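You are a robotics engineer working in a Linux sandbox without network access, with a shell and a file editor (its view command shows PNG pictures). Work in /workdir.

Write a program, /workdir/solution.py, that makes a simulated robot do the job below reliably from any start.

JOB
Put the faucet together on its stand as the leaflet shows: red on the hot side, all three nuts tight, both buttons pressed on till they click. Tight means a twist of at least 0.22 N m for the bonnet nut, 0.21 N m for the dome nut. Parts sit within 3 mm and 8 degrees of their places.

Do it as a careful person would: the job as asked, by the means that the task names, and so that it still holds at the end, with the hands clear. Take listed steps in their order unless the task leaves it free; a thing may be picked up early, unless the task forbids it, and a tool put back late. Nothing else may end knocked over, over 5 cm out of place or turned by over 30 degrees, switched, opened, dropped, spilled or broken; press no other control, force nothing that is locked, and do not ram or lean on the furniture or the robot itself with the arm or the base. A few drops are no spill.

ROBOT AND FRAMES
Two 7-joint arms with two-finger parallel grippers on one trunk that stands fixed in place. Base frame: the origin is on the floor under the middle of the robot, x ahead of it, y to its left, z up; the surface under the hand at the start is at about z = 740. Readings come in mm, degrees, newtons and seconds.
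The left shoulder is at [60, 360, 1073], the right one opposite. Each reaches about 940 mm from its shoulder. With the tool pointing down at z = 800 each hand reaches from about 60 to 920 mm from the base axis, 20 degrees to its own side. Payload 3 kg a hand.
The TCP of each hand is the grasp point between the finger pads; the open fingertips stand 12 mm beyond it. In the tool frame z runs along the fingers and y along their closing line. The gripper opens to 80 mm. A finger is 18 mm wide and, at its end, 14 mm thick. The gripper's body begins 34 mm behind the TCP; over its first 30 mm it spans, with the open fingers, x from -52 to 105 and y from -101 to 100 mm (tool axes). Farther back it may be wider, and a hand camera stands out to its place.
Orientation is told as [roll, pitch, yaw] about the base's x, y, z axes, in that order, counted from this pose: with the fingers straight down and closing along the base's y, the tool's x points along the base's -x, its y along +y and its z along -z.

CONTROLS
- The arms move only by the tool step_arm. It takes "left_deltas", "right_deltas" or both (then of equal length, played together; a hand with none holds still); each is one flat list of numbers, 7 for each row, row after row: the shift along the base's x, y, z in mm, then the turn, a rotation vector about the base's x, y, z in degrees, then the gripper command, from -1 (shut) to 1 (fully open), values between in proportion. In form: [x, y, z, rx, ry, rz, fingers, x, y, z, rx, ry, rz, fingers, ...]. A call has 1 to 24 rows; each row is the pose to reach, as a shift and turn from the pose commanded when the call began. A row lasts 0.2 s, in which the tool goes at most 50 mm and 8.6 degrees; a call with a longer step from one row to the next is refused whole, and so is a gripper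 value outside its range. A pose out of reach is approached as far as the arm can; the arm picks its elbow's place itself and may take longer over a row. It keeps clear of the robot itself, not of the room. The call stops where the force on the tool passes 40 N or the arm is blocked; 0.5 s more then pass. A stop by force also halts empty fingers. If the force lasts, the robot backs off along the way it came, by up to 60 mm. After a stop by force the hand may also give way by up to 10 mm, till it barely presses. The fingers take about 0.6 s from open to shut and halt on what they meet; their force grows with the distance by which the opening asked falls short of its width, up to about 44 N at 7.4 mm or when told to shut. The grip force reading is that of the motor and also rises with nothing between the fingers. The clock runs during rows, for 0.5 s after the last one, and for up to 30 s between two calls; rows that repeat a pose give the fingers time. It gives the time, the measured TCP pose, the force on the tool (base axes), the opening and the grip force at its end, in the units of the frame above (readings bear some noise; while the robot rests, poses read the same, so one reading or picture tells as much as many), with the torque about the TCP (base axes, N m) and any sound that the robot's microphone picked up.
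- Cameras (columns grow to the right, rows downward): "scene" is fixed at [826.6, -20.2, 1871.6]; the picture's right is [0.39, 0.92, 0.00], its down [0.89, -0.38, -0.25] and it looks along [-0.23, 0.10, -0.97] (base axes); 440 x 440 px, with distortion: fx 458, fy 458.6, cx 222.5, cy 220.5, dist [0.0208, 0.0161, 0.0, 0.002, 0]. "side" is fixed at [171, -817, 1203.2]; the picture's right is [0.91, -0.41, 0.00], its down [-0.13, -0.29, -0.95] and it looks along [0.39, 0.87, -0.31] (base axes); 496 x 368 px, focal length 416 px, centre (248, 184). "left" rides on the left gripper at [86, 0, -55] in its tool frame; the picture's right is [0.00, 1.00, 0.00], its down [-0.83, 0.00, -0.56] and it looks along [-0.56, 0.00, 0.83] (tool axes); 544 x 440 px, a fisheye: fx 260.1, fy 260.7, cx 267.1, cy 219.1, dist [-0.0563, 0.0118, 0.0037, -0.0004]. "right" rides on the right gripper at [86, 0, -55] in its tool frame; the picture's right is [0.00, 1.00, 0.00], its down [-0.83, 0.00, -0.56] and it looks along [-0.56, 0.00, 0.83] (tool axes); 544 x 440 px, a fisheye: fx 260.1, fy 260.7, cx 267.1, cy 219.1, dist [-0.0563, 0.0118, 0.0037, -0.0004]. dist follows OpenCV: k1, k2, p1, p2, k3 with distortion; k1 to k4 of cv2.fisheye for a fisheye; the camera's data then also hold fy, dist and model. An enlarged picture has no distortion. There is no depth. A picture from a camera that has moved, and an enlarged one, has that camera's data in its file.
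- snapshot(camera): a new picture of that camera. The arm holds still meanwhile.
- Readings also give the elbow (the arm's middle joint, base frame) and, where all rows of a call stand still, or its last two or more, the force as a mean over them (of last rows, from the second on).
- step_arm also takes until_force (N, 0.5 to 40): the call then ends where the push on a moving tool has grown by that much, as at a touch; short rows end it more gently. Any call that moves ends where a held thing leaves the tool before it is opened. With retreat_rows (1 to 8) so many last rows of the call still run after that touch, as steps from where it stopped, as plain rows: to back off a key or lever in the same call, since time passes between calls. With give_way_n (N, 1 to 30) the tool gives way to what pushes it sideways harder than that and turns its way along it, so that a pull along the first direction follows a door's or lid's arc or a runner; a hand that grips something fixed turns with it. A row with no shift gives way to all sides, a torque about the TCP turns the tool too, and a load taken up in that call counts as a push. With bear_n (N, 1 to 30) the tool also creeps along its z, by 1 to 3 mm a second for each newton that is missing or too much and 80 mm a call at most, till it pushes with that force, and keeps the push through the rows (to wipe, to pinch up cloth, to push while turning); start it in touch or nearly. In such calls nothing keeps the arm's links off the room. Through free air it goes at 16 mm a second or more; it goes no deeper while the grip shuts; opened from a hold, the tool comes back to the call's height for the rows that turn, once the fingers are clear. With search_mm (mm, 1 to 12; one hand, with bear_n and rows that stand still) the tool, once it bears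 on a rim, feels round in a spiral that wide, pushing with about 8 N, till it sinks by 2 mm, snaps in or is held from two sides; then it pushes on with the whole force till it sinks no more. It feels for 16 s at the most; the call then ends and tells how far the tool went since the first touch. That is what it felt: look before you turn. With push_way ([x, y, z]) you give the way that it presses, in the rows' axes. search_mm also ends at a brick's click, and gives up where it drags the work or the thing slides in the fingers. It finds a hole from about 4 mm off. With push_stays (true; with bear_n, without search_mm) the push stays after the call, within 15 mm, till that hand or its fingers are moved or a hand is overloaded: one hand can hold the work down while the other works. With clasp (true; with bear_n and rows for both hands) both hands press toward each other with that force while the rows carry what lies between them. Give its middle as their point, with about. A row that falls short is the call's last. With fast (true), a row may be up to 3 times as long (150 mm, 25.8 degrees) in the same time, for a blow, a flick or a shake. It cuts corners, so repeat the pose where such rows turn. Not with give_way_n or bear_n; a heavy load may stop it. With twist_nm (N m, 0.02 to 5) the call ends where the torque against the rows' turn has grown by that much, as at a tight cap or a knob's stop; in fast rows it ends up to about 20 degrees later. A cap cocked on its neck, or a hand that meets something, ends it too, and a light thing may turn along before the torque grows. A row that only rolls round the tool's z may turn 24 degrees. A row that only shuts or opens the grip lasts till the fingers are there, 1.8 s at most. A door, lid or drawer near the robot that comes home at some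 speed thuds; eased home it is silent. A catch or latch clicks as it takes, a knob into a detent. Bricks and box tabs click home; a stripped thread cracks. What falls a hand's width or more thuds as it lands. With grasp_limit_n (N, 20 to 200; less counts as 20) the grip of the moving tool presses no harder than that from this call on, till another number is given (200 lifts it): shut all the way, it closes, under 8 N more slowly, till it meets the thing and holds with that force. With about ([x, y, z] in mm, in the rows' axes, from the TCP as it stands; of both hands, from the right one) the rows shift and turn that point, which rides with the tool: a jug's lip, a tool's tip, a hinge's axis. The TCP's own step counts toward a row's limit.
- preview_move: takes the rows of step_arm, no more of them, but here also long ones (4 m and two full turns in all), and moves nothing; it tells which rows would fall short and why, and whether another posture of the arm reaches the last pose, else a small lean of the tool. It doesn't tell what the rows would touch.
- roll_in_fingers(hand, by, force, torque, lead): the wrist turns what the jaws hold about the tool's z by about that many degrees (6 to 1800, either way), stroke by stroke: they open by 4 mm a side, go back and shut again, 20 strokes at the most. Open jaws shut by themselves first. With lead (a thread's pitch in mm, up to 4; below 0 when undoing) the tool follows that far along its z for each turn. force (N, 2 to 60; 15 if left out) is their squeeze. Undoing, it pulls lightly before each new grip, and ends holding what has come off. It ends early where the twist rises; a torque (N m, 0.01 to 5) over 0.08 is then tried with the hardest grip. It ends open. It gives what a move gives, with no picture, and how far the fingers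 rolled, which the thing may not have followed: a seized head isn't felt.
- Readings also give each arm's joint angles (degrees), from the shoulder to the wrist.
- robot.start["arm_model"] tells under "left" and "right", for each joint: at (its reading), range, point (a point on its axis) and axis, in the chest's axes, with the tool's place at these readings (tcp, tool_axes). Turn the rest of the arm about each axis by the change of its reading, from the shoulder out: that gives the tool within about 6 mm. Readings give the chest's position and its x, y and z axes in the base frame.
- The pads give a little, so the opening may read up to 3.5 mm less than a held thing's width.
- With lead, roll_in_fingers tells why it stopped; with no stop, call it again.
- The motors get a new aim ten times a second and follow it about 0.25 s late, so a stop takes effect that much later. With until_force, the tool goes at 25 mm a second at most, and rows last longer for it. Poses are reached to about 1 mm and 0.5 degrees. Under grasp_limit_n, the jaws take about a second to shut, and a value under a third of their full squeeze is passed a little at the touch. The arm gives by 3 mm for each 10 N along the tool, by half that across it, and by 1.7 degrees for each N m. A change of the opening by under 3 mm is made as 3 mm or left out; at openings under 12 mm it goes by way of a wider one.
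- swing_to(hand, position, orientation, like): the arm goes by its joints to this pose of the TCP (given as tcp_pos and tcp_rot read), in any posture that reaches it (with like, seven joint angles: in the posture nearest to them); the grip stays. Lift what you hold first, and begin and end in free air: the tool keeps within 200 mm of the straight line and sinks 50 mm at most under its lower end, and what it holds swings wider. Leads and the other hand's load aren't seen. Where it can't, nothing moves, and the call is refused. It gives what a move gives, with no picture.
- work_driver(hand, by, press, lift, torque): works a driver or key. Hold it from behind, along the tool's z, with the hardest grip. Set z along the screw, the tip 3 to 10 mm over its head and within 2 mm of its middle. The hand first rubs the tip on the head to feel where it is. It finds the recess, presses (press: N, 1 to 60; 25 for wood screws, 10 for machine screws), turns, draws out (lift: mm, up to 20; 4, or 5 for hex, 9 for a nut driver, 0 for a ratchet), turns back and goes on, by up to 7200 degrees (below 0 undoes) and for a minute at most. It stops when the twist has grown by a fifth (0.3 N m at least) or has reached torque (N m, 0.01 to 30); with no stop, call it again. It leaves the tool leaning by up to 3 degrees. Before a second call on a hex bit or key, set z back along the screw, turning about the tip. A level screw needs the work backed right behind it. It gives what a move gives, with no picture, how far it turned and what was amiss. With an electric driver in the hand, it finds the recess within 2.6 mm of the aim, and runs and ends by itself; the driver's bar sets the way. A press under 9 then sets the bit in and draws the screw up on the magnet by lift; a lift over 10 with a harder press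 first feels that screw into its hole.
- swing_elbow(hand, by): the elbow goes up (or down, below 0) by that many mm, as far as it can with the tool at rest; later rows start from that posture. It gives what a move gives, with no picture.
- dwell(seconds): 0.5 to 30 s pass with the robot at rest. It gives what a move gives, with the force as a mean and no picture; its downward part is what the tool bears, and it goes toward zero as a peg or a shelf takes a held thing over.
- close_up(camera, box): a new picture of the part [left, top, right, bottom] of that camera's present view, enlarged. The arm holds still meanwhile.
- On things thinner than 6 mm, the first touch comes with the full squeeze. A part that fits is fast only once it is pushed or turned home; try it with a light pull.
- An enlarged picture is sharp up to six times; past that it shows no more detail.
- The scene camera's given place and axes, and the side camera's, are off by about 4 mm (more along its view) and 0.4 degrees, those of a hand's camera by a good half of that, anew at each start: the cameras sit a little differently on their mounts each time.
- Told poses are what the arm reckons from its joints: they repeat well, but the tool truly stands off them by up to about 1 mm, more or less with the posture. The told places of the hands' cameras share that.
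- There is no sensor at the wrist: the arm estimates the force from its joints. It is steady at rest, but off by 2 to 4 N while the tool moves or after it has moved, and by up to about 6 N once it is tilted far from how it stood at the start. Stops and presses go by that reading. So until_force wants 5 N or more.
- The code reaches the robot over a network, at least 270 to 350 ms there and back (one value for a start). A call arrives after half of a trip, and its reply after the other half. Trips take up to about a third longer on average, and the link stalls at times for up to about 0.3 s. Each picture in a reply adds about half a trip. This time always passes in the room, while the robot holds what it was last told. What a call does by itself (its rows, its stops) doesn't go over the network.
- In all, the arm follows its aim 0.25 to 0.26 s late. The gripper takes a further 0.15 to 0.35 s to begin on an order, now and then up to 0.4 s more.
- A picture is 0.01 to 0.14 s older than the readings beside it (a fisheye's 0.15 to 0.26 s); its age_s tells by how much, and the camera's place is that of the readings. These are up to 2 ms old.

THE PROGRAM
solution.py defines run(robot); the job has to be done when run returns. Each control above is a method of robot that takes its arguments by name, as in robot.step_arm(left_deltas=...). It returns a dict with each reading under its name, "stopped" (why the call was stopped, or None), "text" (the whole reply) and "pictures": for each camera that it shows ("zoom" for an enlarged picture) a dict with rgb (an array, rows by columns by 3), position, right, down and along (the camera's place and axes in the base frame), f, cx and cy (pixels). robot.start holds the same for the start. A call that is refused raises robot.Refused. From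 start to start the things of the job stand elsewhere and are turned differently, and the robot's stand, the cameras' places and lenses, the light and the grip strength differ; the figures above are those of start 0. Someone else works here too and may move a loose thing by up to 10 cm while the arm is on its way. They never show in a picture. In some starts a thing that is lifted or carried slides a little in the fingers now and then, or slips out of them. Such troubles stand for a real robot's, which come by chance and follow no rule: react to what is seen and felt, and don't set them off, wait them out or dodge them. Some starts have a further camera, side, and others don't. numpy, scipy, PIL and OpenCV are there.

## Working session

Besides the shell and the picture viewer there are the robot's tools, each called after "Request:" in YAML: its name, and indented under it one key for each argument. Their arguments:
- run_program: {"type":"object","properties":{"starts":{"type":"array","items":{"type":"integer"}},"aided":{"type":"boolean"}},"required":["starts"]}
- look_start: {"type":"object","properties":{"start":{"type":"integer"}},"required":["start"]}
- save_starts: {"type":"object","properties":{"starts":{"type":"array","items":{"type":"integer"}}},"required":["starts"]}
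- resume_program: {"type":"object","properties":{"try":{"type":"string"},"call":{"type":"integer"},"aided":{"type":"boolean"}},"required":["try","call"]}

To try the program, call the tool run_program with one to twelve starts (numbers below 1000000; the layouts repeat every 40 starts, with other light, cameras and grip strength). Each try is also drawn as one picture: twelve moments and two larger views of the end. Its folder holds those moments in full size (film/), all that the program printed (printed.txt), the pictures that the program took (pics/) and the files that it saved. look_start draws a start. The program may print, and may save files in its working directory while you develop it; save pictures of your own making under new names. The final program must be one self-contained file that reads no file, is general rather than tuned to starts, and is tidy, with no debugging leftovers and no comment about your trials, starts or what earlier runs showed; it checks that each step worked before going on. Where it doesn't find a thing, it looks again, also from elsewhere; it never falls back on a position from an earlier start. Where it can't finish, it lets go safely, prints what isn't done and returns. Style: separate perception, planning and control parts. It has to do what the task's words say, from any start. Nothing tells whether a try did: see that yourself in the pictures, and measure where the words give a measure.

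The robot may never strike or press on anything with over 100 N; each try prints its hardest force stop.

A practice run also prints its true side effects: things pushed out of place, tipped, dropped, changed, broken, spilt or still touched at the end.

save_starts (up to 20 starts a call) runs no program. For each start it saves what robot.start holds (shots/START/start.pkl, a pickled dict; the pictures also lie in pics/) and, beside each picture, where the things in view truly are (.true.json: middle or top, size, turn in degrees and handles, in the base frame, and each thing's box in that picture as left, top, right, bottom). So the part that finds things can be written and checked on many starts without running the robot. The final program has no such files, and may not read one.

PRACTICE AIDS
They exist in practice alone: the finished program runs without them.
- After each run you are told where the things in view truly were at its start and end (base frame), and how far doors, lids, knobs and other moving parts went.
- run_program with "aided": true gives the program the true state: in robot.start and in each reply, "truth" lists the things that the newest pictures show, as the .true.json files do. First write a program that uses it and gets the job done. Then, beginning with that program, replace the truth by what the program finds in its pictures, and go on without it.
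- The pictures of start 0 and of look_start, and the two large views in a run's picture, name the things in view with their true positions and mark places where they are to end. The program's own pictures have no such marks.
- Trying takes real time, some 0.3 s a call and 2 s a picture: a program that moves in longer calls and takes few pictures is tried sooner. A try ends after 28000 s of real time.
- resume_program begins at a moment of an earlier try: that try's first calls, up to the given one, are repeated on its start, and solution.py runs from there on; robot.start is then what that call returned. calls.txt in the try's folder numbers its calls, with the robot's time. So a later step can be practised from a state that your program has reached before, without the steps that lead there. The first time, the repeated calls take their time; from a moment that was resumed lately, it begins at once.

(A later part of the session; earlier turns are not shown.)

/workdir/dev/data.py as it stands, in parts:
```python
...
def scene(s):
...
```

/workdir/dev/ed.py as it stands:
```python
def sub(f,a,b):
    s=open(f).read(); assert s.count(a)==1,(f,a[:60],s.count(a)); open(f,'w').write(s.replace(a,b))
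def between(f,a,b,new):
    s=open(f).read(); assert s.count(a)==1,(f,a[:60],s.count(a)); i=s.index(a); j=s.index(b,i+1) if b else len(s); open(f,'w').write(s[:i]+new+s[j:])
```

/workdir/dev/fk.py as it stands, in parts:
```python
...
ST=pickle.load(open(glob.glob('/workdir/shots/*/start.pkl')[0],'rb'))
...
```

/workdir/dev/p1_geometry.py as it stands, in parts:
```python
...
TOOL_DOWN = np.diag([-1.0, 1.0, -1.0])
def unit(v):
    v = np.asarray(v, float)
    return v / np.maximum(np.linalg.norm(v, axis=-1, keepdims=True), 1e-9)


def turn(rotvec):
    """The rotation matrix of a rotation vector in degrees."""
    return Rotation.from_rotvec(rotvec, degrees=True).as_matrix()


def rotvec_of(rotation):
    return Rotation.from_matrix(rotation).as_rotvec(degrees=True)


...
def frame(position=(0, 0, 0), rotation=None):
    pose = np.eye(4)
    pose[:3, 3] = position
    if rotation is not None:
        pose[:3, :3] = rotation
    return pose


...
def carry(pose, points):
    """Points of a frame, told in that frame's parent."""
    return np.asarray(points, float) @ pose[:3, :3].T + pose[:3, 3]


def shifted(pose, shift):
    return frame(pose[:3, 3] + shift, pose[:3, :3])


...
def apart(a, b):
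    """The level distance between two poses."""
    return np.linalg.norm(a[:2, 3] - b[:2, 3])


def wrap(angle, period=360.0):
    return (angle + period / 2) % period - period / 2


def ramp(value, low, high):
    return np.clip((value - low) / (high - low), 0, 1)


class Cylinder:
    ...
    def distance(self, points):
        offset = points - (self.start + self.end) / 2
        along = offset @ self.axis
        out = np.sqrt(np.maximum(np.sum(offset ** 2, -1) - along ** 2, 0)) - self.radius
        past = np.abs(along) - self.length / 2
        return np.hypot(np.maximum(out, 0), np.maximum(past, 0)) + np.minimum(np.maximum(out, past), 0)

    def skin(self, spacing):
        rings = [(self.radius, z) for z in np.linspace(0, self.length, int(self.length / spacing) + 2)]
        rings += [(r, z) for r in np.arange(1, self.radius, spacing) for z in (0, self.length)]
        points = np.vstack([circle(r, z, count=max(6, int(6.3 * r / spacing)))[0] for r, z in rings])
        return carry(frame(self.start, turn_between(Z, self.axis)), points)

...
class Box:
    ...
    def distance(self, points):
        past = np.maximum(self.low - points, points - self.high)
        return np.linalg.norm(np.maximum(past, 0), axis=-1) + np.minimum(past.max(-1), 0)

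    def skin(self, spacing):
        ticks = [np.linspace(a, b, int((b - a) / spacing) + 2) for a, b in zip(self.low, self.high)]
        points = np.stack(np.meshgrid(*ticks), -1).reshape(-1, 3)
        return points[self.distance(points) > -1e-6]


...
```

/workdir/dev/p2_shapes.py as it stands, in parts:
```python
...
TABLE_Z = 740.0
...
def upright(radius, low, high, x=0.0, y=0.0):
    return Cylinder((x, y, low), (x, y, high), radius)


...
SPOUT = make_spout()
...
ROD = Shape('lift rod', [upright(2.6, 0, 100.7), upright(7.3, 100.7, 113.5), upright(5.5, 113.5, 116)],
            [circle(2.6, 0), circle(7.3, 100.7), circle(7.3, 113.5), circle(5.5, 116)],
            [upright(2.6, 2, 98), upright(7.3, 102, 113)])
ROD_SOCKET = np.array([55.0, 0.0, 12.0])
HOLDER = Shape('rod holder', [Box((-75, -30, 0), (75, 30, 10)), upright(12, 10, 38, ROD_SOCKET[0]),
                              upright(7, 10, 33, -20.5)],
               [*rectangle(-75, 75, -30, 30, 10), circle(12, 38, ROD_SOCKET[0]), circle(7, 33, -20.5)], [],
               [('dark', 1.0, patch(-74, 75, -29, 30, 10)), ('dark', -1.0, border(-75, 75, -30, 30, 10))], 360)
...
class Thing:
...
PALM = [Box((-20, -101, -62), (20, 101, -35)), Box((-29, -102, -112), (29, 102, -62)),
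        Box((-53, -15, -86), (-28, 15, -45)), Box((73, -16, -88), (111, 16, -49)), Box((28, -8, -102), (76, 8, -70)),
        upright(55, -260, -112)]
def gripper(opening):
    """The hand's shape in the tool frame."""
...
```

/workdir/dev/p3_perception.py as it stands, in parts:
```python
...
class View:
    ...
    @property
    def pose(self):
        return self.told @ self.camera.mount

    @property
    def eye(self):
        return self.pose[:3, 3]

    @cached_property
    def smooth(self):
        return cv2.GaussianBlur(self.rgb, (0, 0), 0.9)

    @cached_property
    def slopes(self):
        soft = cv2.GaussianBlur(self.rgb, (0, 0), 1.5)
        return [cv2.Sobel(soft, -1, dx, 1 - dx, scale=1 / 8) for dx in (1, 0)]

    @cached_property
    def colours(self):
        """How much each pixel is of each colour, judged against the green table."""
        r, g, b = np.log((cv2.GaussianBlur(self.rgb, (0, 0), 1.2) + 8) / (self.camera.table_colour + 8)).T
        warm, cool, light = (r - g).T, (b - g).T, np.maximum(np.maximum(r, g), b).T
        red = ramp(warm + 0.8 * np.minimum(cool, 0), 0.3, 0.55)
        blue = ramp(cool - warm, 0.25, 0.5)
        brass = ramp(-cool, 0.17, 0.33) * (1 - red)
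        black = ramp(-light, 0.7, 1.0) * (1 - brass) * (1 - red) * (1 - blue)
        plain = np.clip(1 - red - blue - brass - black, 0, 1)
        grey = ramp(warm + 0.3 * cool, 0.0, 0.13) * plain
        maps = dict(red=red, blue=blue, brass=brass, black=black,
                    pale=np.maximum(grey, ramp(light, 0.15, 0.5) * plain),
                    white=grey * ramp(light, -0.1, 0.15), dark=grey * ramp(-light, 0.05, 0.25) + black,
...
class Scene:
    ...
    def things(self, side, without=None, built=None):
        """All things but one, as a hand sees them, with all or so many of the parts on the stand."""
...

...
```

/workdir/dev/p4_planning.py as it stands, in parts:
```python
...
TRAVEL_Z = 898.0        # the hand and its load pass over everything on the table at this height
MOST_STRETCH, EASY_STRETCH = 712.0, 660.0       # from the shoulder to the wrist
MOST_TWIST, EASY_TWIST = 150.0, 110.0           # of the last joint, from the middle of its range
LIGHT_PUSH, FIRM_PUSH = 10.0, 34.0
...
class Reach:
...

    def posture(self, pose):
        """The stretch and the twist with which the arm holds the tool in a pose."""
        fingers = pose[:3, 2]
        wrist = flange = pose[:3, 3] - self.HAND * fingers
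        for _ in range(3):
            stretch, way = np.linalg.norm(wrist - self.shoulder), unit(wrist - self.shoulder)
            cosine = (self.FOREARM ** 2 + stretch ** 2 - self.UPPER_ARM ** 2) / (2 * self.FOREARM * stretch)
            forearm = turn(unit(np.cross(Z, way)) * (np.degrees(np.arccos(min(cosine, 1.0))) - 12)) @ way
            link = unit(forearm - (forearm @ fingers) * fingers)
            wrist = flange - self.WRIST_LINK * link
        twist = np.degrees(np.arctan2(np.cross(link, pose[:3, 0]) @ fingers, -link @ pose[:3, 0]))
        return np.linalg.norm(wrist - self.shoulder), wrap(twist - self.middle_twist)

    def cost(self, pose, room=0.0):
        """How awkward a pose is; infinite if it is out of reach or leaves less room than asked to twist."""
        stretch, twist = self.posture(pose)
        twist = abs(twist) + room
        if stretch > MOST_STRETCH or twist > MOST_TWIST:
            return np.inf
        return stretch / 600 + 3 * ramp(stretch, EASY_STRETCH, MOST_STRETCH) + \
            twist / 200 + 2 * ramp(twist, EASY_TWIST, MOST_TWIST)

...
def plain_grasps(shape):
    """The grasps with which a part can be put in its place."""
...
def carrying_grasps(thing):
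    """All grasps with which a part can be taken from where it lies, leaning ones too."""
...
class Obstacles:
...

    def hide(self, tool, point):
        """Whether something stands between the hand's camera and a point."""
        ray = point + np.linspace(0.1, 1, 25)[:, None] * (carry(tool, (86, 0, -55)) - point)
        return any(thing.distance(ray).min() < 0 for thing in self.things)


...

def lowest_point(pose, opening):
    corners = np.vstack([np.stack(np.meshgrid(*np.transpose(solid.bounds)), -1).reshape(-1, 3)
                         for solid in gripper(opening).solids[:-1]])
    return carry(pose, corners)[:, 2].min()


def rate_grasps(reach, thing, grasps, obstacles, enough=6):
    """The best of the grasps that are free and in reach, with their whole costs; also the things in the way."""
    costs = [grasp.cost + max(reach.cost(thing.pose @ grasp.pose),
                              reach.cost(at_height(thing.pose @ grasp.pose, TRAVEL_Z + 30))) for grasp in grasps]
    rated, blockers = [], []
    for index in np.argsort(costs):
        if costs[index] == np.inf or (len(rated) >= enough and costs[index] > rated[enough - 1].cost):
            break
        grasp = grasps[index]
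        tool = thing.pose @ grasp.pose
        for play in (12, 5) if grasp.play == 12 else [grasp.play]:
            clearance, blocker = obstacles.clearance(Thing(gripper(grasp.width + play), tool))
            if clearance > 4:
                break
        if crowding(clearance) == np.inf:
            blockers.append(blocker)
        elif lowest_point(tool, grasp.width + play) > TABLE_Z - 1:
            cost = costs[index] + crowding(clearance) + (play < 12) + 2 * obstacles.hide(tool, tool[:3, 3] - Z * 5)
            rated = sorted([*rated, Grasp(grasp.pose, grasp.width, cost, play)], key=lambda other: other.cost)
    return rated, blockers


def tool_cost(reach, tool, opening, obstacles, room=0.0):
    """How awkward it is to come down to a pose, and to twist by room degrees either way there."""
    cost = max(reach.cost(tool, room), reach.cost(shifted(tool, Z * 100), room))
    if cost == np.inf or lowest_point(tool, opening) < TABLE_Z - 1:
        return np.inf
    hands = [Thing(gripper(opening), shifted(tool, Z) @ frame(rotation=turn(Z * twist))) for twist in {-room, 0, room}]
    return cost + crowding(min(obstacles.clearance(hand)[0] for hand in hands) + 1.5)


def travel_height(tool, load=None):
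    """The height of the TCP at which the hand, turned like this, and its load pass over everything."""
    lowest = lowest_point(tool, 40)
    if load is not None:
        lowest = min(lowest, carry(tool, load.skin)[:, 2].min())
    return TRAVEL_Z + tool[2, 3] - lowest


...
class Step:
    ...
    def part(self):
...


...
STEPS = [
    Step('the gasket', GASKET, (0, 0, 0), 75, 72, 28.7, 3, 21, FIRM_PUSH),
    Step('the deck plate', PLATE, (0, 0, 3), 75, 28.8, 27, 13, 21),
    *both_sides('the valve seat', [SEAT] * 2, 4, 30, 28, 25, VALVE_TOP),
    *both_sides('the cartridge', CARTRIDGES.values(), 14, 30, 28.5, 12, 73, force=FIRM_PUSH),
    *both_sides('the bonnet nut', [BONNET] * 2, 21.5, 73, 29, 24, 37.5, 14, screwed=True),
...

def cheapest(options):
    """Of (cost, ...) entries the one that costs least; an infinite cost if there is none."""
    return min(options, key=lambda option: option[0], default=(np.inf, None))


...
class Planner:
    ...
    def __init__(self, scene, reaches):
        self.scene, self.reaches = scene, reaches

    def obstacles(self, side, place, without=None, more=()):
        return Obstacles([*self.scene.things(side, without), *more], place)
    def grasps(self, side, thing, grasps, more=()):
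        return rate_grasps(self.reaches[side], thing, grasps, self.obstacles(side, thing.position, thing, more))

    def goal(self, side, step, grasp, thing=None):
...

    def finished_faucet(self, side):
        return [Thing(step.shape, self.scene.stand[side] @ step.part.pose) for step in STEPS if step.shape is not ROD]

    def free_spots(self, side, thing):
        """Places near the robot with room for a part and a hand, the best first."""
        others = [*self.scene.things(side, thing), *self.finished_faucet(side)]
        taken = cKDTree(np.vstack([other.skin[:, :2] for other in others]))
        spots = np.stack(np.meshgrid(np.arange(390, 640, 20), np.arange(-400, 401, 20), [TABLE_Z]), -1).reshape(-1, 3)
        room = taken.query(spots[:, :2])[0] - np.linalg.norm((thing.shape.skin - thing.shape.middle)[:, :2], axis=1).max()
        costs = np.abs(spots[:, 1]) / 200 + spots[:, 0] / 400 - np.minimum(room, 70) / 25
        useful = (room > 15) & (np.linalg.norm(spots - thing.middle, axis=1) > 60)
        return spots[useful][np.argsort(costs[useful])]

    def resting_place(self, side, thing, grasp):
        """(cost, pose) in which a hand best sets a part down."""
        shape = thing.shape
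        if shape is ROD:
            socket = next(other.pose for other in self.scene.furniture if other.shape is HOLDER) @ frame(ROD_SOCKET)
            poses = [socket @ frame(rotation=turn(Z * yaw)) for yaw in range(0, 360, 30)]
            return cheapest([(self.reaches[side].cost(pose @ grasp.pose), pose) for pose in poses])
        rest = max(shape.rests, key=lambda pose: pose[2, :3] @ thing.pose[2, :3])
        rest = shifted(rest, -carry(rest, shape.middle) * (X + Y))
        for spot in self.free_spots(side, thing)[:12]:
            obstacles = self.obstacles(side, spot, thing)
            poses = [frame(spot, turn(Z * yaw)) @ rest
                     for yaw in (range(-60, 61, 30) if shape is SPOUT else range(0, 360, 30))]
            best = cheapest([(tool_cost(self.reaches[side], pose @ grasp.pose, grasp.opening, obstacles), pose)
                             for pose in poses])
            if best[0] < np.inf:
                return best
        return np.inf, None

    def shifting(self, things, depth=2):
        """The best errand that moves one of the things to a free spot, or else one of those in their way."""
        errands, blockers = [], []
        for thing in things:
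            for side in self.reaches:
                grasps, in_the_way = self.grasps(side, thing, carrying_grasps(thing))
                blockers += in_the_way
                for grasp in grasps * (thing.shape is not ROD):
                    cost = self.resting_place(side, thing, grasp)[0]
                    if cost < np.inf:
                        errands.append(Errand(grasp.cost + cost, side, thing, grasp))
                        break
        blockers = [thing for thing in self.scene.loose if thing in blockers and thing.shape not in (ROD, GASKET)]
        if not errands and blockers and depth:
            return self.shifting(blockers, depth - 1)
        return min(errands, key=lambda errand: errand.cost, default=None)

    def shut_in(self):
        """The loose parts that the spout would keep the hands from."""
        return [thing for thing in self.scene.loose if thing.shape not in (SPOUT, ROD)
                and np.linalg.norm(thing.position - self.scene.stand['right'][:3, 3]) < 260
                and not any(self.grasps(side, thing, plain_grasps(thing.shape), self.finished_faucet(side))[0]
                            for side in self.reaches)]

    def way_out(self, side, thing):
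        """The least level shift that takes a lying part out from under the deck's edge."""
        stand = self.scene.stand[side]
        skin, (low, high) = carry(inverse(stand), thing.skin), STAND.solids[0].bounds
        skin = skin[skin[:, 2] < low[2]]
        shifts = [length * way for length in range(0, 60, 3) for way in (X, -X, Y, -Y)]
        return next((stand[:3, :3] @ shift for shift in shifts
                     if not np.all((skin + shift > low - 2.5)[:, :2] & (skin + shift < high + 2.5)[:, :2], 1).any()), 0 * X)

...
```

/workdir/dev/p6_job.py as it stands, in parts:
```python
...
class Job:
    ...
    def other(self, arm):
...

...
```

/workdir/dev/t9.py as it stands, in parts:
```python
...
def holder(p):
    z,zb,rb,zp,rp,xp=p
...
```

```bash
cd /workdir/dev; cat harness.py xfull.py build.py; cat fk.py t30.py; cat t16.py; cat off.py | head -80
```

```text
# ---- dev harness
import pickle, io, base64, zlib, time
from PIL import Image
np.set_printoptions(precision=2, suppress=True, linewidth=200)
SHAPES = {s.name: s for s in [STAND, ROD, HOLDER, RACK, LEAFLET, *LOOSE_PARTS]}
class Counted:
    def __init__(s, robot, n=0): s.r, s.n, s.start, s.Refused, s.last = robot, n, robot.start, robot.Refused, robot.start
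    def __getattr__(s, k):
        def f(**a):
            s.n += 1; r = getattr(s.r, k)(**a); s.last = r
            try: note(s.n, k, a, r)
            except Exception as e: print('note failed', repr(e))
            return r
        return f
def note(n, k, a, r):
    with open('replies.txt', 'a') as fh:
        h = 'left' if 'left_deltas' in a or 'left' in (a.get('camera'), a.get('hand')) else 'right'; d = a.get(h + '_deltas', [])
        opts = {x: round(float(y), 1) if isinstance(y, float) else y for x, y in a.items() if 'deltas' not in x and x != 'camera'}
        if k == 'close_up': fh.write('%d close_up %s\n   truth %s\n' % (n, h[0], [(t['name'], t['centre'], t['tilt']) for t in r.get('truth', []) if np.linalg.norm(np.subtract(t['centre'], r['pictures']['zoom']['position'])) < 200]))
        else: fh.write('%d %s %s rows%d %s %s -> %s %s F%s o%s j%s %s\n' % (n, k, h[0], len(d) // 7, np.round(d[-7:], 1).tolist(), opts, r.get(h + '_tcp_pos'), r.get(h + '_tcp_rot'), r.get(h + '_force'), r.get(h + '_opening'), np.round(r.get(h + '_joint angles', [])).astype(int).tolist(), extra(r)))
    if 'heard' in r.get('text', ''): print('   [%d]' % n, extra(r)[:80])
def extra(r):
    return ' | '.join(l[:260] for l in r['text'].split('\n') if not l.startswith(('clock', 'left_', 'right_', 'chest', 'left joints', 'right joints')))
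ROBOT = None; SHOWN = [0]
def fmt(a):
    if isinstance(a, Thing): return '%s@%s y%.1f t%.1f s%.2f' % (a.shape.name, a.position.round(1), heading(a.pose[:, 0]), tilt_of(a.pose), a.score)
    if isinstance(a, (float, np.floating)): return '%.2f' % a
    return str(a)
def log(*a, show=None):
    print('[%d]' % ROBOT.n, *map(fmt, a))
    if show:
        view, things = show[:2]; im = view.rgb.astype(np.uint8).copy()
        for t in things:
            for u in Trace(view, t, show[2] if len(show) > 2 else ()).pixels: cv2.circle(im, tuple((u * 16).astype(int).tolist()), 12, (255, 0, 255), -1, cv2.LINE_AA, 4)
        Image.fromarray(im).save('v%03d.jpg' % ROBOT.n, quality=88)
class P(pickle.Pickler):
    def persistent_id(s, o):
        if isinstance(o, Shape): return o.name
        if isinstance(o, Link): return 'link'
        if isinstance(o, type) and o.__module__ == Link.__module__: return 'class ' + o.__name__
class U(pickle.Unpickler):
    def persistent_load(s, k): return s.link if k == 'link' else globals()[k[6:]] if k.startswith('class ') else SHAPES[k]
def save(job, name, **more):
    with open('ck_%s_%d.pkl' % (name, ROBOT.n), 'wb') as f: P(f).dump((ROBOT.n, {k: v for k, v in job.__dict__.items() if k != 'views'}, more))
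    print('[%d] checkpoint %s' % (ROBOT.n, name))
def begin(robot):
    global ROBOT
    ROBOT = Counted(robot)
    if not CHECKPOINT: return Job(ROBOT), {}
    u = U(io.BytesIO(base64.b64decode(CHECKPOINT))); u.link = Link(ROBOT); n, d, more = u.load()
    ROBOT.n = n; job = Job.__new__(Job); job.__dict__.update(d)
    job.planner = Planner(job.scene, {a.side: a.reach for a in job.arms})
    for a in job.arms: a.__dict__.setdefault('commanded', a.aim); a.__dict__.setdefault('width', 0)
    job.__dict__.setdefault('surveys', 1)
    return job, more
def state(arm, tag=''):
    r = ROBOT.last
    print('[%d]' % ROBOT.n, tag, 'F', arm.reading('force'), 'T', arm.reading('wrist_torque'), 'o', arm.opening, extra(r).replace("the force on the tool changed by as much as was asked; the commanded pose now lies on the row's line, as far along as the tool got", 'F'))
def side(job, name=None, half=70, up=35):
    p = SIDE; c = job.scene.stand['right'][:3, 3] + Z * up; q = carry(inverse(pose_of_picture(p)), c); u = np.array([p['cx'], p['cy']]) + p['f'] * q[:2] / q[2]; h = p['f'] * half / q[2]
    r = ROBOT.close_up(camera='side', box=[int(x) for x in (*(u - h), *(u + h))]); Image.fromarray(r['pictures']['zoom']['rgb']).save('s%03d.jpg' % ROBOT.n, quality=88)
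    print('[%d] side' % ROBOT.n, [(t['name'], t['centre'], t['yaw'], t['tilt'], t['foot_top_z']) for t in r.get('truth', []) if (name is None or name in t['name']) and np.hypot(t['centre'][0] - c[0], t['centre'][1] - c[1]) < 70])
SIDE = dict(position=np.array([171, -817, 1203.2]), right=np.array([0.91, -0.41, 0.00]), down=np.array([-0.13, -0.29, -0.95]), along=np.array([0.39, 0.87, -0.31]), f=416, cx=248, cy=184)
def rel(job, arm, t=''):
    r = inverse(job.scene.stand[arm.side]) @ (arm.held.pose if arm.load else arm.pose)
    state(arm, '%s h %s y%.1f' % (t, r[:3, 3], heading(r[:, 0])))
def go(job, arm, d, r=(0, 0, 0), **kw):
    arm.link.call('step_arm', **{arm.side + '_deltas': [float(v) for k in (.33, .66, 1, 1, 1) for v in (*(k * np.array(d)), *(k * np.array(r)), arm.fingers)]}, **kw); rel(job, arm, str(d))
    arm.aim = arm.commanded = frame(arm.commanded[:3, 3] + d, turn(np.array(r, float)) @ arm.commanded[:3, :3])
    if ROBOT.last['stopped']: arm.aim = arm.commanded = arm.pose

def fetch(job, step):
    arm = job.fetch(step); goal = job.hover(arm, step); job.align(arm, goal, step.entry + 1.5); return arm, goal
def leave(job, arm, step):
    arm.open(GRIPS[step.shape][1] + 7); side(job, step.shape.name.split()[-1]); arm.move(shifted(arm.aim, Z * 70)); job.scene.built.append(step.part)
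def near(arm, name, r=12):
    return [(t['centre'][2], t['yaw']) for t in ROBOT.last.get('truth', []) if name in t['name'] and np.hypot(*(t['centre'] - arm.pose[:3, 3])[:2]) < r]
TRUE = {'gasket': 'deck gasket', 'spout': 'faucet spout', 'handle': 'faucet handle', 'red button': 'red index button', 'blue button': 'blue index button'}
def error(th):
    c = [t for t in ROBOT.last.get('truth', []) if t['name'] == TRUE.get(th.shape.name, th.shape.name)]
    if not c: return ''
    lo, hi = th.shape.skin.min(0), th.shape.skin.max(0); m = carry(th.pose, (lo + hi) / 2); t = min(c, key=lambda t: np.linalg.norm(m - t['centre'])); d = m - t['centre']
    return '%s %s tilt %s' % ('ERR' if np.linalg.norm(d) > 3 and th.shape is not SPOUT else 'err', d.round(1), t['tilt'])
def check(job, step):
    if not job.scene.stand: return ''
    if step is None: return extra(ROBOT.last)[:300]
    return error(Thing(step.shape, job.scene.stand['right'] @ step.part.pose))
def resume(job):
    done = len(job.scene.built)
    try:
        for step in STEPS[done:]:
            job.attempt(job.carry_out, step); done += 1; save(job, 'step%d' % done)
    except Trouble as trouble: print('Giving up', trouble)
    job.attempt(job.withdraw); print('done', done)
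def run(robot):
    job, m = begin(robot)
    try:
        if CHECKPOINT: return resume(job)
        undone = job.assemble()
        try: job.attempt(job.withdraw)
        except Trouble: pass
        print(' ' * 4000); print('UNDONE', [s.title for s in undone][:2], 'clock', ROBOT.last['clock'])
    except Exception as e:
        import traceback; print(traceback.format_exc()); print(' ' * 4000); print('CRASH', repr(e)[:200])
import glob,sys,base64
d='/workdir/dev/'
src=''.join(open(f).read().rstrip()+'\n\n\n' for f in sorted(glob.glob(d+'p[0-9]_*.py')))
ck=''
if len(sys.argv)>2:
    f=glob.glob('/workdir/runs/%s_*/ck_%s_*.pkl'%(sys.argv[2],sys.argv[3]))[0]; print(f)
    ck=base64.b64encode(open(f,'rb').read()).decode()
open('/workdir/solution.py','w').write(src+open(d+'harness.py').read()+'CHECKPOINT=%r\n'%ck+open(d+sys.argv[1]).read())
from off import *
import re
ST=pickle.load(open(glob.glob('/workdir/shots/*/start.pkl')[0],'rb'))
def fk(side,j):
    m=ST['arm_model'][side]; T=np.eye(4); pts=[]; C=frame(ST['chest position'],np.array(ST['chest axes']).T)
    for k in range(7):
        p,a=np.array(m['point'][k]),np.array(m['axis'][k]); pts.append(carry(C@T,p))
        T=T@frame(p)@frame(rotation=turn(a*(j[k]-m['at'][k])))@frame(-p)
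    return np.array(pts),carry(C@T,m['tcp'])
def rows(run):
    for l in open('/workdir/runs/%s/replies.txt'%run,errors='ignore'):
        m=re.match(r'(\d+) step_arm (.) .*-> (\[.*?\]) (\[.*?\]) F.* j(\[.*?\])(.*)',l)
        if m:
            yield int(m[1]),{'l':'left','r':'right'}[m[2]],frame(eval(m[3]),Rotation.from_euler('xyz',eval(m[4]),degrees=True).as_matrix()@TOOL_DOWN),np.array(eval(m[5])),m[6]
from fk import *
def link5(side,j):
    P,tcp=fk(side,j); m=ST['arm_model'][side]; T=np.eye(3)
    for k in range(5): T=T@turn(np.array(m['axis'][k])*(j[k]-m['at'][k])) if k<5 else T
    T4=np.eye(3)
    for k in range(4): T4=T4@turn(np.array(m['axis'][k])*(j[k]-m['at'][k]))
    return P,T4@m['axis'][4],T@m['axis'][5]
if __name__=='__main__':
  for n,side,pose,j,t in rows('044_start9'):
    if n in (211,214,234,264,196):
        P,a5,a6=link5(side,j); q=np.array([625,-100,865])-P[5]; a5=-a5
        print(n,'post in link5: along %.0f j6axis %.0f third %.0f'%(q@a5,q@a6,q@np.cross(a5,a6)),a5,a6,'leant' in t)
  D=[]
  for s in (4,5,6,8,9):
    last=None
    for n,side,pose,j,t in rows('044_start%d'%s):
        if pose[2,3]<880 and (last is None or np.linalg.norm(last-pose)>20):
            last=pose; P,a5,a6=link5(side,j); sh=P[0]; way=unit(P[5]-sh); up=unit(Z-way*way[2]); e=P[3]-sh
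            sw=np.degrees(np.arctan2(e@np.cross(up,way)*(1 if side=='left' else -1),e@up))
            D.append((side,pose,j,P,a5,a6,sw))
  pickle.dump(D,open('/tmp/arm.pkl','wb'))
  A=np.array([(d[1][0,3],d[1][1,3]*(1 if d[0]=='left' else -1),180-tilt_of(d[1]),d[6]) for d in D]); print(len(A))
  for y0,y1 in ((-200,-20),(-20,100),(100,250),(250,600)):
    for x0,x1 in ((300,480),(480,700),(700,950)):
        k=(A[:,0]>=x0)&(A[:,0]<x1)&(A[:,1]>=y0)&(A[:,1]<y1)
        if k.any(): print('y',y0,y1,'x',x0,x1,k.sum(),np.percentile(A[k,3],[0,25,50,75,100]).round())
from off import *
import time,sys
job,_=ck('031','cartridges')
SC=pickle.load(open('scenes.pkl','rb'))
def desc(e):
    tool=e.thing.pose@e.grasp.pose
    return '%s %s c%.1f y%.0f l%.0f'%(e.thing.shape.name,e.side[0],e.cost,heading(-tool[:3,0]),180-tilt_of(tool))
for s in map(int,sys.argv[1:]):
    st,fu,lo=SC[s]; S=Scene(); S.stand={'left':st,'right':st}; S.furniture=[Thing(SHAPES[n],p) for n,p in fu]; S.loose=[Thing(SHAPES[n],p) for n,p in lo]
    P=Planner(S,{a.side:a.reach for a in job.arms}); out=[]; t0=time.time()
    for step in STEPS:
        ok=False
        for _ in range(5):
            e=P.shifting(P.shut_in() if step.shape is SPOUT else [])
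            if e is None:
                e=P.fetching(step)
                if e: ok=True; break
                e=P.shifting([x for x in S.loose if x.shape is step.shape])
            if e is None: break
            c,pose=P.resting_place(e.side,e.thing,e.grasp); out.append('shift(%s ->%s)'%(desc(e),pose[:2,3].round())); e.thing.pose=pose
        if not ok:
            out.append('FAIL '+step.title); S.loose.remove(next(x for x in S.loose if x.shape is step.shape))
        else:
            S.loose.remove(e.thing)
            if e.cost>8: out.append('hard(%s)'%desc(e))
        S.built.append(step.part)
        if P.pressing(step)[0]>8 or step.screwed and P.screwing(step)[0]>9: out.append('nopress(%s)'%step.title)
    print(s,st[:2,3].round(),'%.0fs'%(time.time()-t0),'; '.join(out),flush=True)
from viz import *
import lib,pickle,glob,data
np.set_printoptions(precision=2,suppress=True,linewidth=200)
SHAPES={s.name:s for s in [STAND,ROD,HOLDER,RACK,LEAFLET,*LOOSE_PARTS]}
class U(pickle.Unpickler):
    def persistent_load(s,k): return None if k=='link' else getattr(lib,k[6:]) if k.startswith('class ') else SHAPES[k]
def ck(run,name):
    n,d,more=U(open(glob.glob('/workdir/runs/%s*/ck_%s_*.pkl'%(run,name))[0],'rb')).load()
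    job=Job.__new__(Job); job.__dict__.update(d); job.planner=Planner(job.scene,{a.side:a.reach for a in job.arms}); return job,more
lib.log=lambda *a,**k: print(*a)
def mkscene(s):
    st,fu,lo=pickle.load(open('/workdir/dev/scenes.pkl','rb'))[s]; S=Scene(); S.stand={'left':st,'right':st}; S.furniture=[Thing(SHAPES[n],p) for n,p in fu]; S.loose=[Thing(SHAPES[n],p) for n,p in lo]
    return S,Planner(S,{a.side:a.reach for a in ck('031','cartridges')[0].arms})
def plot(S,mark=(),size=640,more=()):
    im=np.full((size,size,3),255,np.uint8); k=size/1000
    pts=[(t.skin,(255,0,0) if t in mark else (0,0,255) if t in more else None) for t in [*S.things('right'),*more]]
    for sk,c in pts:
        for p in sk[np.argsort(sk[:,2])]:
            g=int(np.clip(200-(p[2]-740)*1.6,0,200)); cv2.circle(im,(int((500-p[1])*k),int((1200-p[0])*k)),1,c or (g,g,g),-1)
    return im
```

```bash
cd /workdir/dev; cat drops.py; cat summ.sh rep.sh; cat smoke.py; ls /workdir/runs | tail -20; ls /workdir/shots | wc -l
```

```text
from off import *
import json
def load(s):
    D=pickle.load(open('/workdir/runs/042_start%d/drops.pkl'%s,'rb')); cams={}
    for k in ('left','right'): c=cams[k]=Camera(); c.mount=D['mount'][k]; c.table_colour=D['table'][k]
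    def pic(rgb,told,f,c): return dict(rgb=rgb,position=told[:3,3],right=told[:3,0],down=told[:3,1],along=told[:3,2],f=f,cx=c[0],cy=c[1])
    V=[View(pic(d['rgb'],d['told'],d['f'],d['c']),cams[d['side']],Thing(gripper(d['opening']),d['hand'])) for d in D['data']]
    N=[]
    for f in sorted(glob.glob('/workdir/runs/042_start%d/pics/*_zoom.json'%s)):
        j=json.load(open(f)); p=np.array(j['position'])
        if abs(p[2]-975)<3 and p[0]<420:
            side='left' if p[1]>130 else 'right' if p[1]<-130 else None
            j={k:np.array(v) if isinstance(v,list) else v for k,v in j.items()}; j['rgb']=np.array(Image.open(f.replace('.json','.png')).convert('RGB'))
            N.append(View(j,cams[side] if side else Camera())); N[-1].camera.table_colour=cams[side or 'left'].table_colour
    S=Scene(); S.stand=D['stand']; S.furniture=[Thing(SHAPES[n],p) for n,p in D['furniture']]
    return S,V,N
def hit(v,u,z=750):
    d=v.pose[:3,:3]@np.append((np.array(u)-v.centre)/v.focal,1); return v.eye+d*(z-v.eye[2])/d[2]
#!/bin/bash
for d in /workdir/runs/$1_*; do echo "== $d"; grep -a "Trouble:\|Giving\|tight\|set down\|sank.*\[.*[12]\.[24]\|UNDONE\|heard\|off \|survey\|Error\|in hand.*ERR" $d/printed.txt | grep -av "heard: snap" | cut -c1-${2:-130} | uniq | head -${3:-25}; done
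#!/bin/bash
# rep.sh run_dir from to
awk -v a=$2 -v b=$3 '$1+0>=a && $1+0<=b && $2!="close_up"' /workdir/runs/$1/replies.txt | sed "s/step_arm //; s/ j\[[^]]*\]//; s/o(\([0-9.]*\), \[[^]]*\])/o\1/; s/stops so far[^|]*|\?//; s/'until_force'/uf/; s/'grasp_limit_n': 200.0/G/; s/stopped in row \([0-9]*\) ([a-z]* hand): the force on the tool changed.*/UF\1/; s/, /,/g; s/\.0\b//g" | cut -c1-${4:-150} | head -${5:-30}
import runpy,pickle,glob,os,numpy as np
os.chdir('/tmp'); os.system('rm -f replies.txt'); g=runpy.run_path('/workdir/solution.py')
st=pickle.load(open(glob.glob('/workdir/shots/*/start.pkl')[0],'rb'))
class R:
    start=st; Refused=KeyError
    def close_up(s,**a): return dict(text='x',pictures={'zoom':st['pictures']['left']},truth=[dict(name='a',centre=[1,2,3],tilt=0)])
    def step_arm(s,**a): return dict(st,text='x',stopped=None)
    swing_to=step_arm
c=g['Counted'](R()); c.close_up(camera='left',box=[1,2,3,4]); c.step_arm(left_deltas=[0.]*7,until_force=5.,fast=True); c.swing_to(hand='left',like=[1.,2.]); print(open('replies.txt').read())
041_start5
041_start6
041_start7
041_start8
041_start9
042_start1
042_start2
042_start3
043_start4
043_start5
043_start6
043_start7
043_start8
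043_start9
044_start4
044_start5
044_start6
044_start7
044_start8
044_start9
20
```

```bash
cd /workdir/dev; python -c "
from fk import *
for s in ('left','right'):
    m=ST['arm_model'][s]; print(s); 
    for k in range(7): print(k,m['at'][k],m['range'][k],m['point'][k],m['axis'][k])
    print(m['tcp'],m['tool_axes'])
"; python t30.py; ./summ.sh 044 150 30 | sed -n '/start7/,/start8/p;/start9/,$p' | head -60
```

```text
left
0 4.81 [-164.0, 164.0] [60.0, 360.0, 0.0] [0.0, 0.0, -1.0]
1 -20.0 [-99.0, 99.0] [60.0, 360.0, 0.0] [0.0839, 0.9965, 0.0]
2 6.57 [-164.0, 164.0] [-47.7, 369.1, 296.9] [0.3409, -0.0287, -0.9397]
3 128.6 [6.0, 174.0] [28.2, 353.2, 325.0] [0.1905, 0.9809, 0.0391]
4 2.37 [-164.0, 164.0] [411.6, 280.6, 279.9] [-0.9322, 0.1682, 0.3206]
5 71.31 [-33.0, 179.0] [411.6, 280.6, 279.9] [0.1776, 0.9841, 0.0]
6 10.22 [-209.0, 119.0] [498.2, 264.9, 172.9] [0.0002, 0.0, 1.0]
[498.1, 264.9, 72.9] [[-1.0, 0.0002, 0.0002], [0.0002, 1.0, 0.0], [-0.0002, 0.0, -1.0]]
right
0 9.64 [-164.0, 164.0] [60.0, -360.0, 0.0] [0.0, 0.0, 1.0]
1 6.17 [-99.0, 99.0] [60.0, -360.0, 0.0] [-0.1675, 0.9859, 0.0]
2 4.73 [-164.0, 164.0] [93.5, -354.3, 314.2] [0.106, 0.018, 0.9942]
3 103.09 [6.0, 174.0] [172.9, -333.9, 305.3] [-0.2477, 0.9688, 0.0089]
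4 -0.6 [-164.0, 164.0] [550.4, -237.0, 256.7] [0.914, 0.2367, -0.3295]
5 70.78 [-33.0, 179.0] [550.4, -237.0, 256.7] [-0.2511, 0.968, -0.001]
6 14.5 [-209.0, 119.0] [635.6, -215.0, 149.7] [0.0, -0.0011, -1.0]
[635.6, -215.1, 49.7] [[-1.0, -0.0007, 0.0], [-0.0007, 1.0, -0.0011], [0.0, -0.0011, -1.0]]
196 post in link5: along -30 j6axis 53 third 58 [-0.57 -0.57  0.59] [-0.69  0.73  0.03] False
211 post in link5: along 0 j6axis 90 third 49 [-0.67 -0.46  0.58] [-0.61  0.79 -0.09] True
214 post in link5: along 6 j6axis 85 third 52 [-0.68 -0.46  0.57] [-0.6   0.79 -0.08] True
234 post in link5: along 2 j6axis 82 third 50 [-0.67 -0.46  0.58] [-0.6   0.8  -0.06] False
264 post in link5: along 1 j6axis 86 third 57 [-0.68 -0.49  0.55] [-0.63  0.77 -0.09] True
374
y -200 -20 x 300 480 21 [-33.   2.   6.  16.  31.]
y -200 -20 x 480 700 48 [-39.   2.  10.  23.  40.]
y -20 100 x 300 480 29 [-25. -10.  -1.   4.  18.]
y -20 100 x 480 700 123 [-46.  -4.   3.  14.  36.]
y -20 100 x 700 950 28 [-44.  -9.   6.  16.  54.]
y 100 250 x 300 480 24 [-16.  -5.  -0.  15.  32.]
y 100 250 x 480 700 29 [-30.  -8.  -4.   9.  20.]
y 100 250 x 700 950 12 [-33.   4.  12.  21.  37.]
y 250 600 x 300 480 14 [-29. -22. -14. -11.  -7.]
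y 250 600 x 480 700 27 [-36.  -8.  -4.   7.  22.]
y 250 600 x 700 950 16 [-46.  -7.  -3.   9.  21.]
== /workdir/runs/044_start7
[44] survey; missing [] 3
Trouble: there is no room for the gasket.
Giving up: 8 tries were not enough.
Trouble: there is no room for the gasket.
    print(' ' * 4000); print('UNDONE', [s.title for s in undone][:2], 'clock', ROBOT.last['clock'])
KeyError: 'clock'
CRASH KeyError('clock')
== /workdir/runs/044_start8
== /workdir/runs/044_start9
[44] survey; missing [] 3
[55] set down at [388.07 317.65 740.  ]
[112] set down at [387.15 318.93 740.  ]
[169]   sank to 29.66 [1.2 0.  0. ]
[177]   sank to 26.50 [-1.2  0.   0. ]
[201] set down at [390.03  40.02 740.  ]
Trouble: the fingers met something beside the valve seat.
Trouble: the fingers missed the valve seat.
[260] survey; missing [] 3
Trouble: the right arm was stopped: stopped in row 4 (right hand): the arm was blocked (forearm on something outside); the commanded pose is now the m
Trouble: the fingers met something beside the valve seat.
Trouble: the fingers missed the valve seat.
Giving up: 8 tries were not enough.
UNDONE ['the valve seat on the cold side', 'the cartridge on the hot side'] clock 564.6
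```

```bash
cd /workdir/dev; cp -r /workdir/dev /tmp/dev_backup_044 2>/dev/null; cat ed.py; cat > e50.py <<'EOF'
from ed import *
f='p4_planning.py'
sub(f,"MOST_STRETCH, EASY_STRETCH = 712.0, 660.0       # from the shoulder to the wrist",
"MOST_STRETCH, EASY_STRETCH = 712.0, 660.0       # from the shoulder to the wrist\nLEAST_STRETCH, CRAMPED_STRETCH = 220.0, 330.0")
between(f,'    def posture(self, pose):','    def cost(self, pose, room=0.0):','''    def bend(self, pose, swivel=0.0):
        """With the elbow swung so far aside: the wrist, the forearm's direction and that on to the tool's axis."""
        fingers = pose[:3, 2]
        wrist = flange = pose[:3, 3] - self.HAND * fingers
        for _ in range(3):
            stretch, way = np.linalg.norm(wrist - self.shoulder), unit(wrist - self.shoulder)
            cosine = (self.FOREARM ** 2 + stretch ** 2 - self.UPPER_ARM ** 2) / (2 * self.FOREARM * stretch)
            dip, aside = np.arccos(min(cosine, 1.0)) - np.radians(12), np.radians(swivel)
            down = unit(way * way[2] - Z)
            forearm = way * np.cos(dip) + (down * np.cos(aside) + np.cross(way, down) * np.sin(aside)) * np.sin(dip)
            link = unit(forearm - (forearm @ fingers) * fingers)
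            wrist = flange - self.WRIST_LINK * link
        return wrist, forearm, link

    def posture(self, pose):
        """The stretch and the twist with which the arm holds the tool in a pose."""
        wrist, _, link = self.bend(pose)
        twist = np.degrees(np.arctan2(np.cross(link, pose[:3, 0]) @ pose[:3, 2], -link @ pose[:3, 0]))
        return np.linalg.norm(wrist - self.shoulder), wrap(twist - self.middle_twist)

    def limbs(self, pose):
        """The room that the wrist and the forearm may take, wherever the arm puts its elbow."""
        solids = []
        for swivel in (-35, 0, 35):
            wrist, forearm, link = self.bend(pose, swivel)
            hinge = np.cross(link, pose[:3, 2])
            solids += [Cylinder(wrist - 60 * hinge, wrist + 125 * hinge, 55), Cylinder(wrist, wrist - 300 * forearm, 55),
                       Cylinder(wrist + 80 * hinge, wrist + 40 * hinge - 170 * forearm, 45),
                       Cylinder(wrist, wrist + (self.WRIST_LINK + 45) * link, 55)]
        return solids

''')
sub(f,'''        if stretch > MOST_STRETCH or twist > MOST_TWIST:
            return np.inf
        return stretch / 600 + 3 * ramp(stretch, EASY_STRETCH, MOST_STRETCH) + \\
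            twist / 200 + 2 * ramp(twist, EASY_TWIST, MOST_TWIST)''','''        if not LEAST_STRETCH < stretch < MOST_STRETCH or twist > MOST_TWIST:
            return np.inf
        return stretch / 600 + 3 * ramp(stretch, EASY_STRETCH, MOST_STRETCH) + \\
            2 * ramp(stretch, CRAMPED_STRETCH, LEAST_STRETCH) + twist / 200 + 2 * ramp(twist, EASY_TWIST, MOST_TWIST)''')
sub(f,'''    def hide(self, tool, point):''','''    @cached_property
    def tall(self):
        points = np.vstack([thing.skin for thing in self.things] + [np.zeros((0, 3))])
        return points[points[:, 2] > TABLE_Z + 25]

    def meet(self, solids):
        """Whether something tall, near or far, comes within 5 mm of one of the solids."""
        for solid in solids:
            low, high = solid.bounds
            near = self.tall[np.all((self.tall > low - 5) & (self.tall < high + 5), 1)]
            if np.any(solid.distance(near) < 5):
                return True
        return False

    def hide(self, tool, point):''')
between(f,'def lowest_point(pose, opening):','def rate_grasps(','''def lowest_point(pose, opening):
    """The height of the fingertips, or of the hand's body with 4 mm to spare."""
    heights = [carry(pose, np.stack(np.meshgrid(*np.transpose(solid.bounds)), -1).reshape(-1, 3))[:, 2].min()
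               - 4 * (solid in PALM) for solid in gripper(opening).solids[:-1]]
    return min(heights)


''')
sub(f,"        elif lowest_point(tool, grasp.width + play) > TABLE_Z - 1:","        elif lowest_point(tool, grasp.width + play) > TABLE_Z - 1 and not obstacles.meet(reach.limbs(tool)):")
sub(f,"    if cost == np.inf or lowest_point(tool, opening) < TABLE_Z - 1:","    if cost == np.inf or lowest_point(tool, opening) < TABLE_Z - 1 or obstacles.meet(reach.limbs(tool)):")
sub(f,'''        self.scene, self.reaches = scene, reaches
''','''        self.scene, self.reaches = scene, reaches
        self.failures = []      # the tool's poses in which grasps have gone wrong
''')
sub(f,'''        return rate_grasps(self.reaches[side], thing, grasps, self.obstacles(side, thing.position, thing, more))
''','''        grasps = [replace(grasp, cost=grasp.cost + 5 * sum(alike(thing.pose @ grasp.pose, tool) for tool in self.failures))
                  for grasp in grasps]
        return rate_grasps(self.reaches[side], thing, grasps, self.obstacles(side, thing.position, thing, more))
''')
sub(f,'''def cheapest(options):''','''def alike(a, b):
    return apart(a, b) < 15 and np.linalg.norm(rotvec_of(a[:3, :3] @ b[:3, :3].T)) < 25


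def cheapest(options):''')
between(f,'    def free_spots(self, side, thing):','    def shifting(self, things, depth=2):','''    def free_spots(self, side, thing):
        """Places in front of the robot with room for a part and a hand, the best first."""
        others = [*self.scene.things(side, thing), *self.finished_faucet(side)]
        taken = cKDTree(np.vstack([other.skin[:, :2] for other in others]))
        spots = np.stack(np.meshgrid(np.arange(410, 680, 20), np.arange(-420, 421, 20), [TABLE_Z]), -1).reshape(-1, 3)
        room = taken.query(spots[:, :2])[0] - np.linalg.norm((thing.shape.skin - thing.shape.middle)[:, :2], axis=1).max()
        costs = np.abs(spots[:, 1]) / 200 + np.abs(spots[:, 0] - 450) / 200 - np.minimum(room, 70) / 25
        useful = (room > 15) & (np.linalg.norm(spots - thing.middle, axis=1) > 60)
        chosen = []
        for spot in spots[useful][np.argsort(costs[useful])]:
            if all(np.linalg.norm(spot - other) > 45 for other in chosen):
                chosen.append(spot)
        return chosen[:20]

    def resting_place(self, side, thing, grasp):
        """(cost, pose) in which a hand best lets go of a part on the table, or of the rod in its holder."""
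        holders = [other.pose for other in self.scene.furniture if other.shape is HOLDER]
        if thing.shape is ROD and holders:
            poses = [holders[0] @ frame(ROD_SOCKET, turn(Z * yaw)) for yaw in range(0, 360, 30)]
            return cheapest([(self.reaches[side].cost(pose @ grasp.pose), pose) for pose in poses])
        spots = self.free_spots(side, thing)
        for price, rest in ways_to_rest(thing.shape, grasp)[:3]:
            for spot in spots:
                obstacles = self.obstacles(side, spot, thing)
                poses = [frame(spot, turn(Z * yaw)) @ rest
                         for yaw in (range(-60, 61, 30) if thing.shape is SPOUT else range(0, 360, 30))]
                best = cheapest([(price + tool_cost(self.reaches[side], pose @ grasp.pose, grasp.opening, obstacles), pose)
                                 for pose in poses])
                if best[0] < np.inf:
                    return best
        return np.inf, None

''')
sub(f,'''def travel_height(tool, load=None):''','''def ways_to_rest(shape, grasp):
    """(cost, pose) in which a part can be let go over the table's origin with the hand clear of it, the best first.

    A part may be let go a little high or tilted. Failing all else, it is let go with the tool upright.
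    """
    closing, ways = grasp.pose[:3, 1], []
    choices = [(abs(tilt) / 4, rest[:3, :3] @ turn(closing * tilt))
               for rest in shape.rests for tilt in ((0,) if shape.leans else (0, 7, -7, 14, -14))]
    for cost, rotation in [*choices, (40, TOOL_DOWN @ grasp.pose[:3, :3].T)]:
        pose = frame(-rotation @ shape.middle * (X + Y) - Z * (shape.skin @ rotation[2]).min(), rotation)
        rise = max(0.0, -lowest_point(pose @ grasp.pose, grasp.opening))
        if rise < 6 and (pose @ grasp.pose)[2, 2] < 0:
            ways.append((cost + rise / 2, shifted(pose, Z * rise)))
    return sorted(ways, key=lambda way: way[0])


def travel_height(tool, load=None):''')
between(f,'    def shut_in(self):','    def way_out(self, side, thing):','''    def shut_in(self, step):
        """The loose parts that the hands would be kept from once a step's part stands on the faucet."""
        def within_reach(thing):
            built = STEPS[:next(index for index, other in enumerate(STEPS) if other.shape is thing.shape) + 1]
            return any(self.grasps(side, thing, grasps, self.faucet(side, built))[0]
                       for grasps in (plain_grasps(thing.shape), carrying_grasps(thing)) for side in self.reaches)

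        return [thing for thing in self.scene.loose if step.crowds and thing.shape not in (step.shape, ROD)
                and not within_reach(thing)]

''')
sub(f,'''    def finished_faucet(self, side):
        return [Thing(step.shape, self.scene.stand[side] @ step.part.pose) for step in STEPS if step.shape is not ROD]
''','''    def faucet(self, side, steps):
        """The parts that some steps put on the stand."""
        return [Thing(step.shape, self.scene.stand[side] @ step.part.pose) for step in steps]
''')
sub(f,"*self.finished_faucet(side)]","*self.faucet(side, STEPS)]")
EOF
python e50.py; grep -n "shut_in\|crowds" p*.py | head
```

```text
def sub(f,a,b):
    s=open(f).read(); assert s.count(a)==1,(f,a[:60],s.count(a)); open(f,'w').write(s.replace(a,b))
def between(f,a,b,new):
    s=open(f).read(); assert s.count(a)==1,(f,a[:60],s.count(a)); i=s.index(a); j=s.index(b,i+1) if b else len(s); open(f,'w').write(s[:i]+new+s[j:])
p4_planning.py:427:    def shut_in(self, step):
p4_planning.py:434:        return [thing for thing in self.scene.loose if step.crowds and thing.shape not in (step.shape, ROD)
p6_job.py:205:            shut_in = self.planner.shut_in() if step.shape is SPOUT else []
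p6_job.py:206:            errand = self.planner.shifting(shut_in)
```

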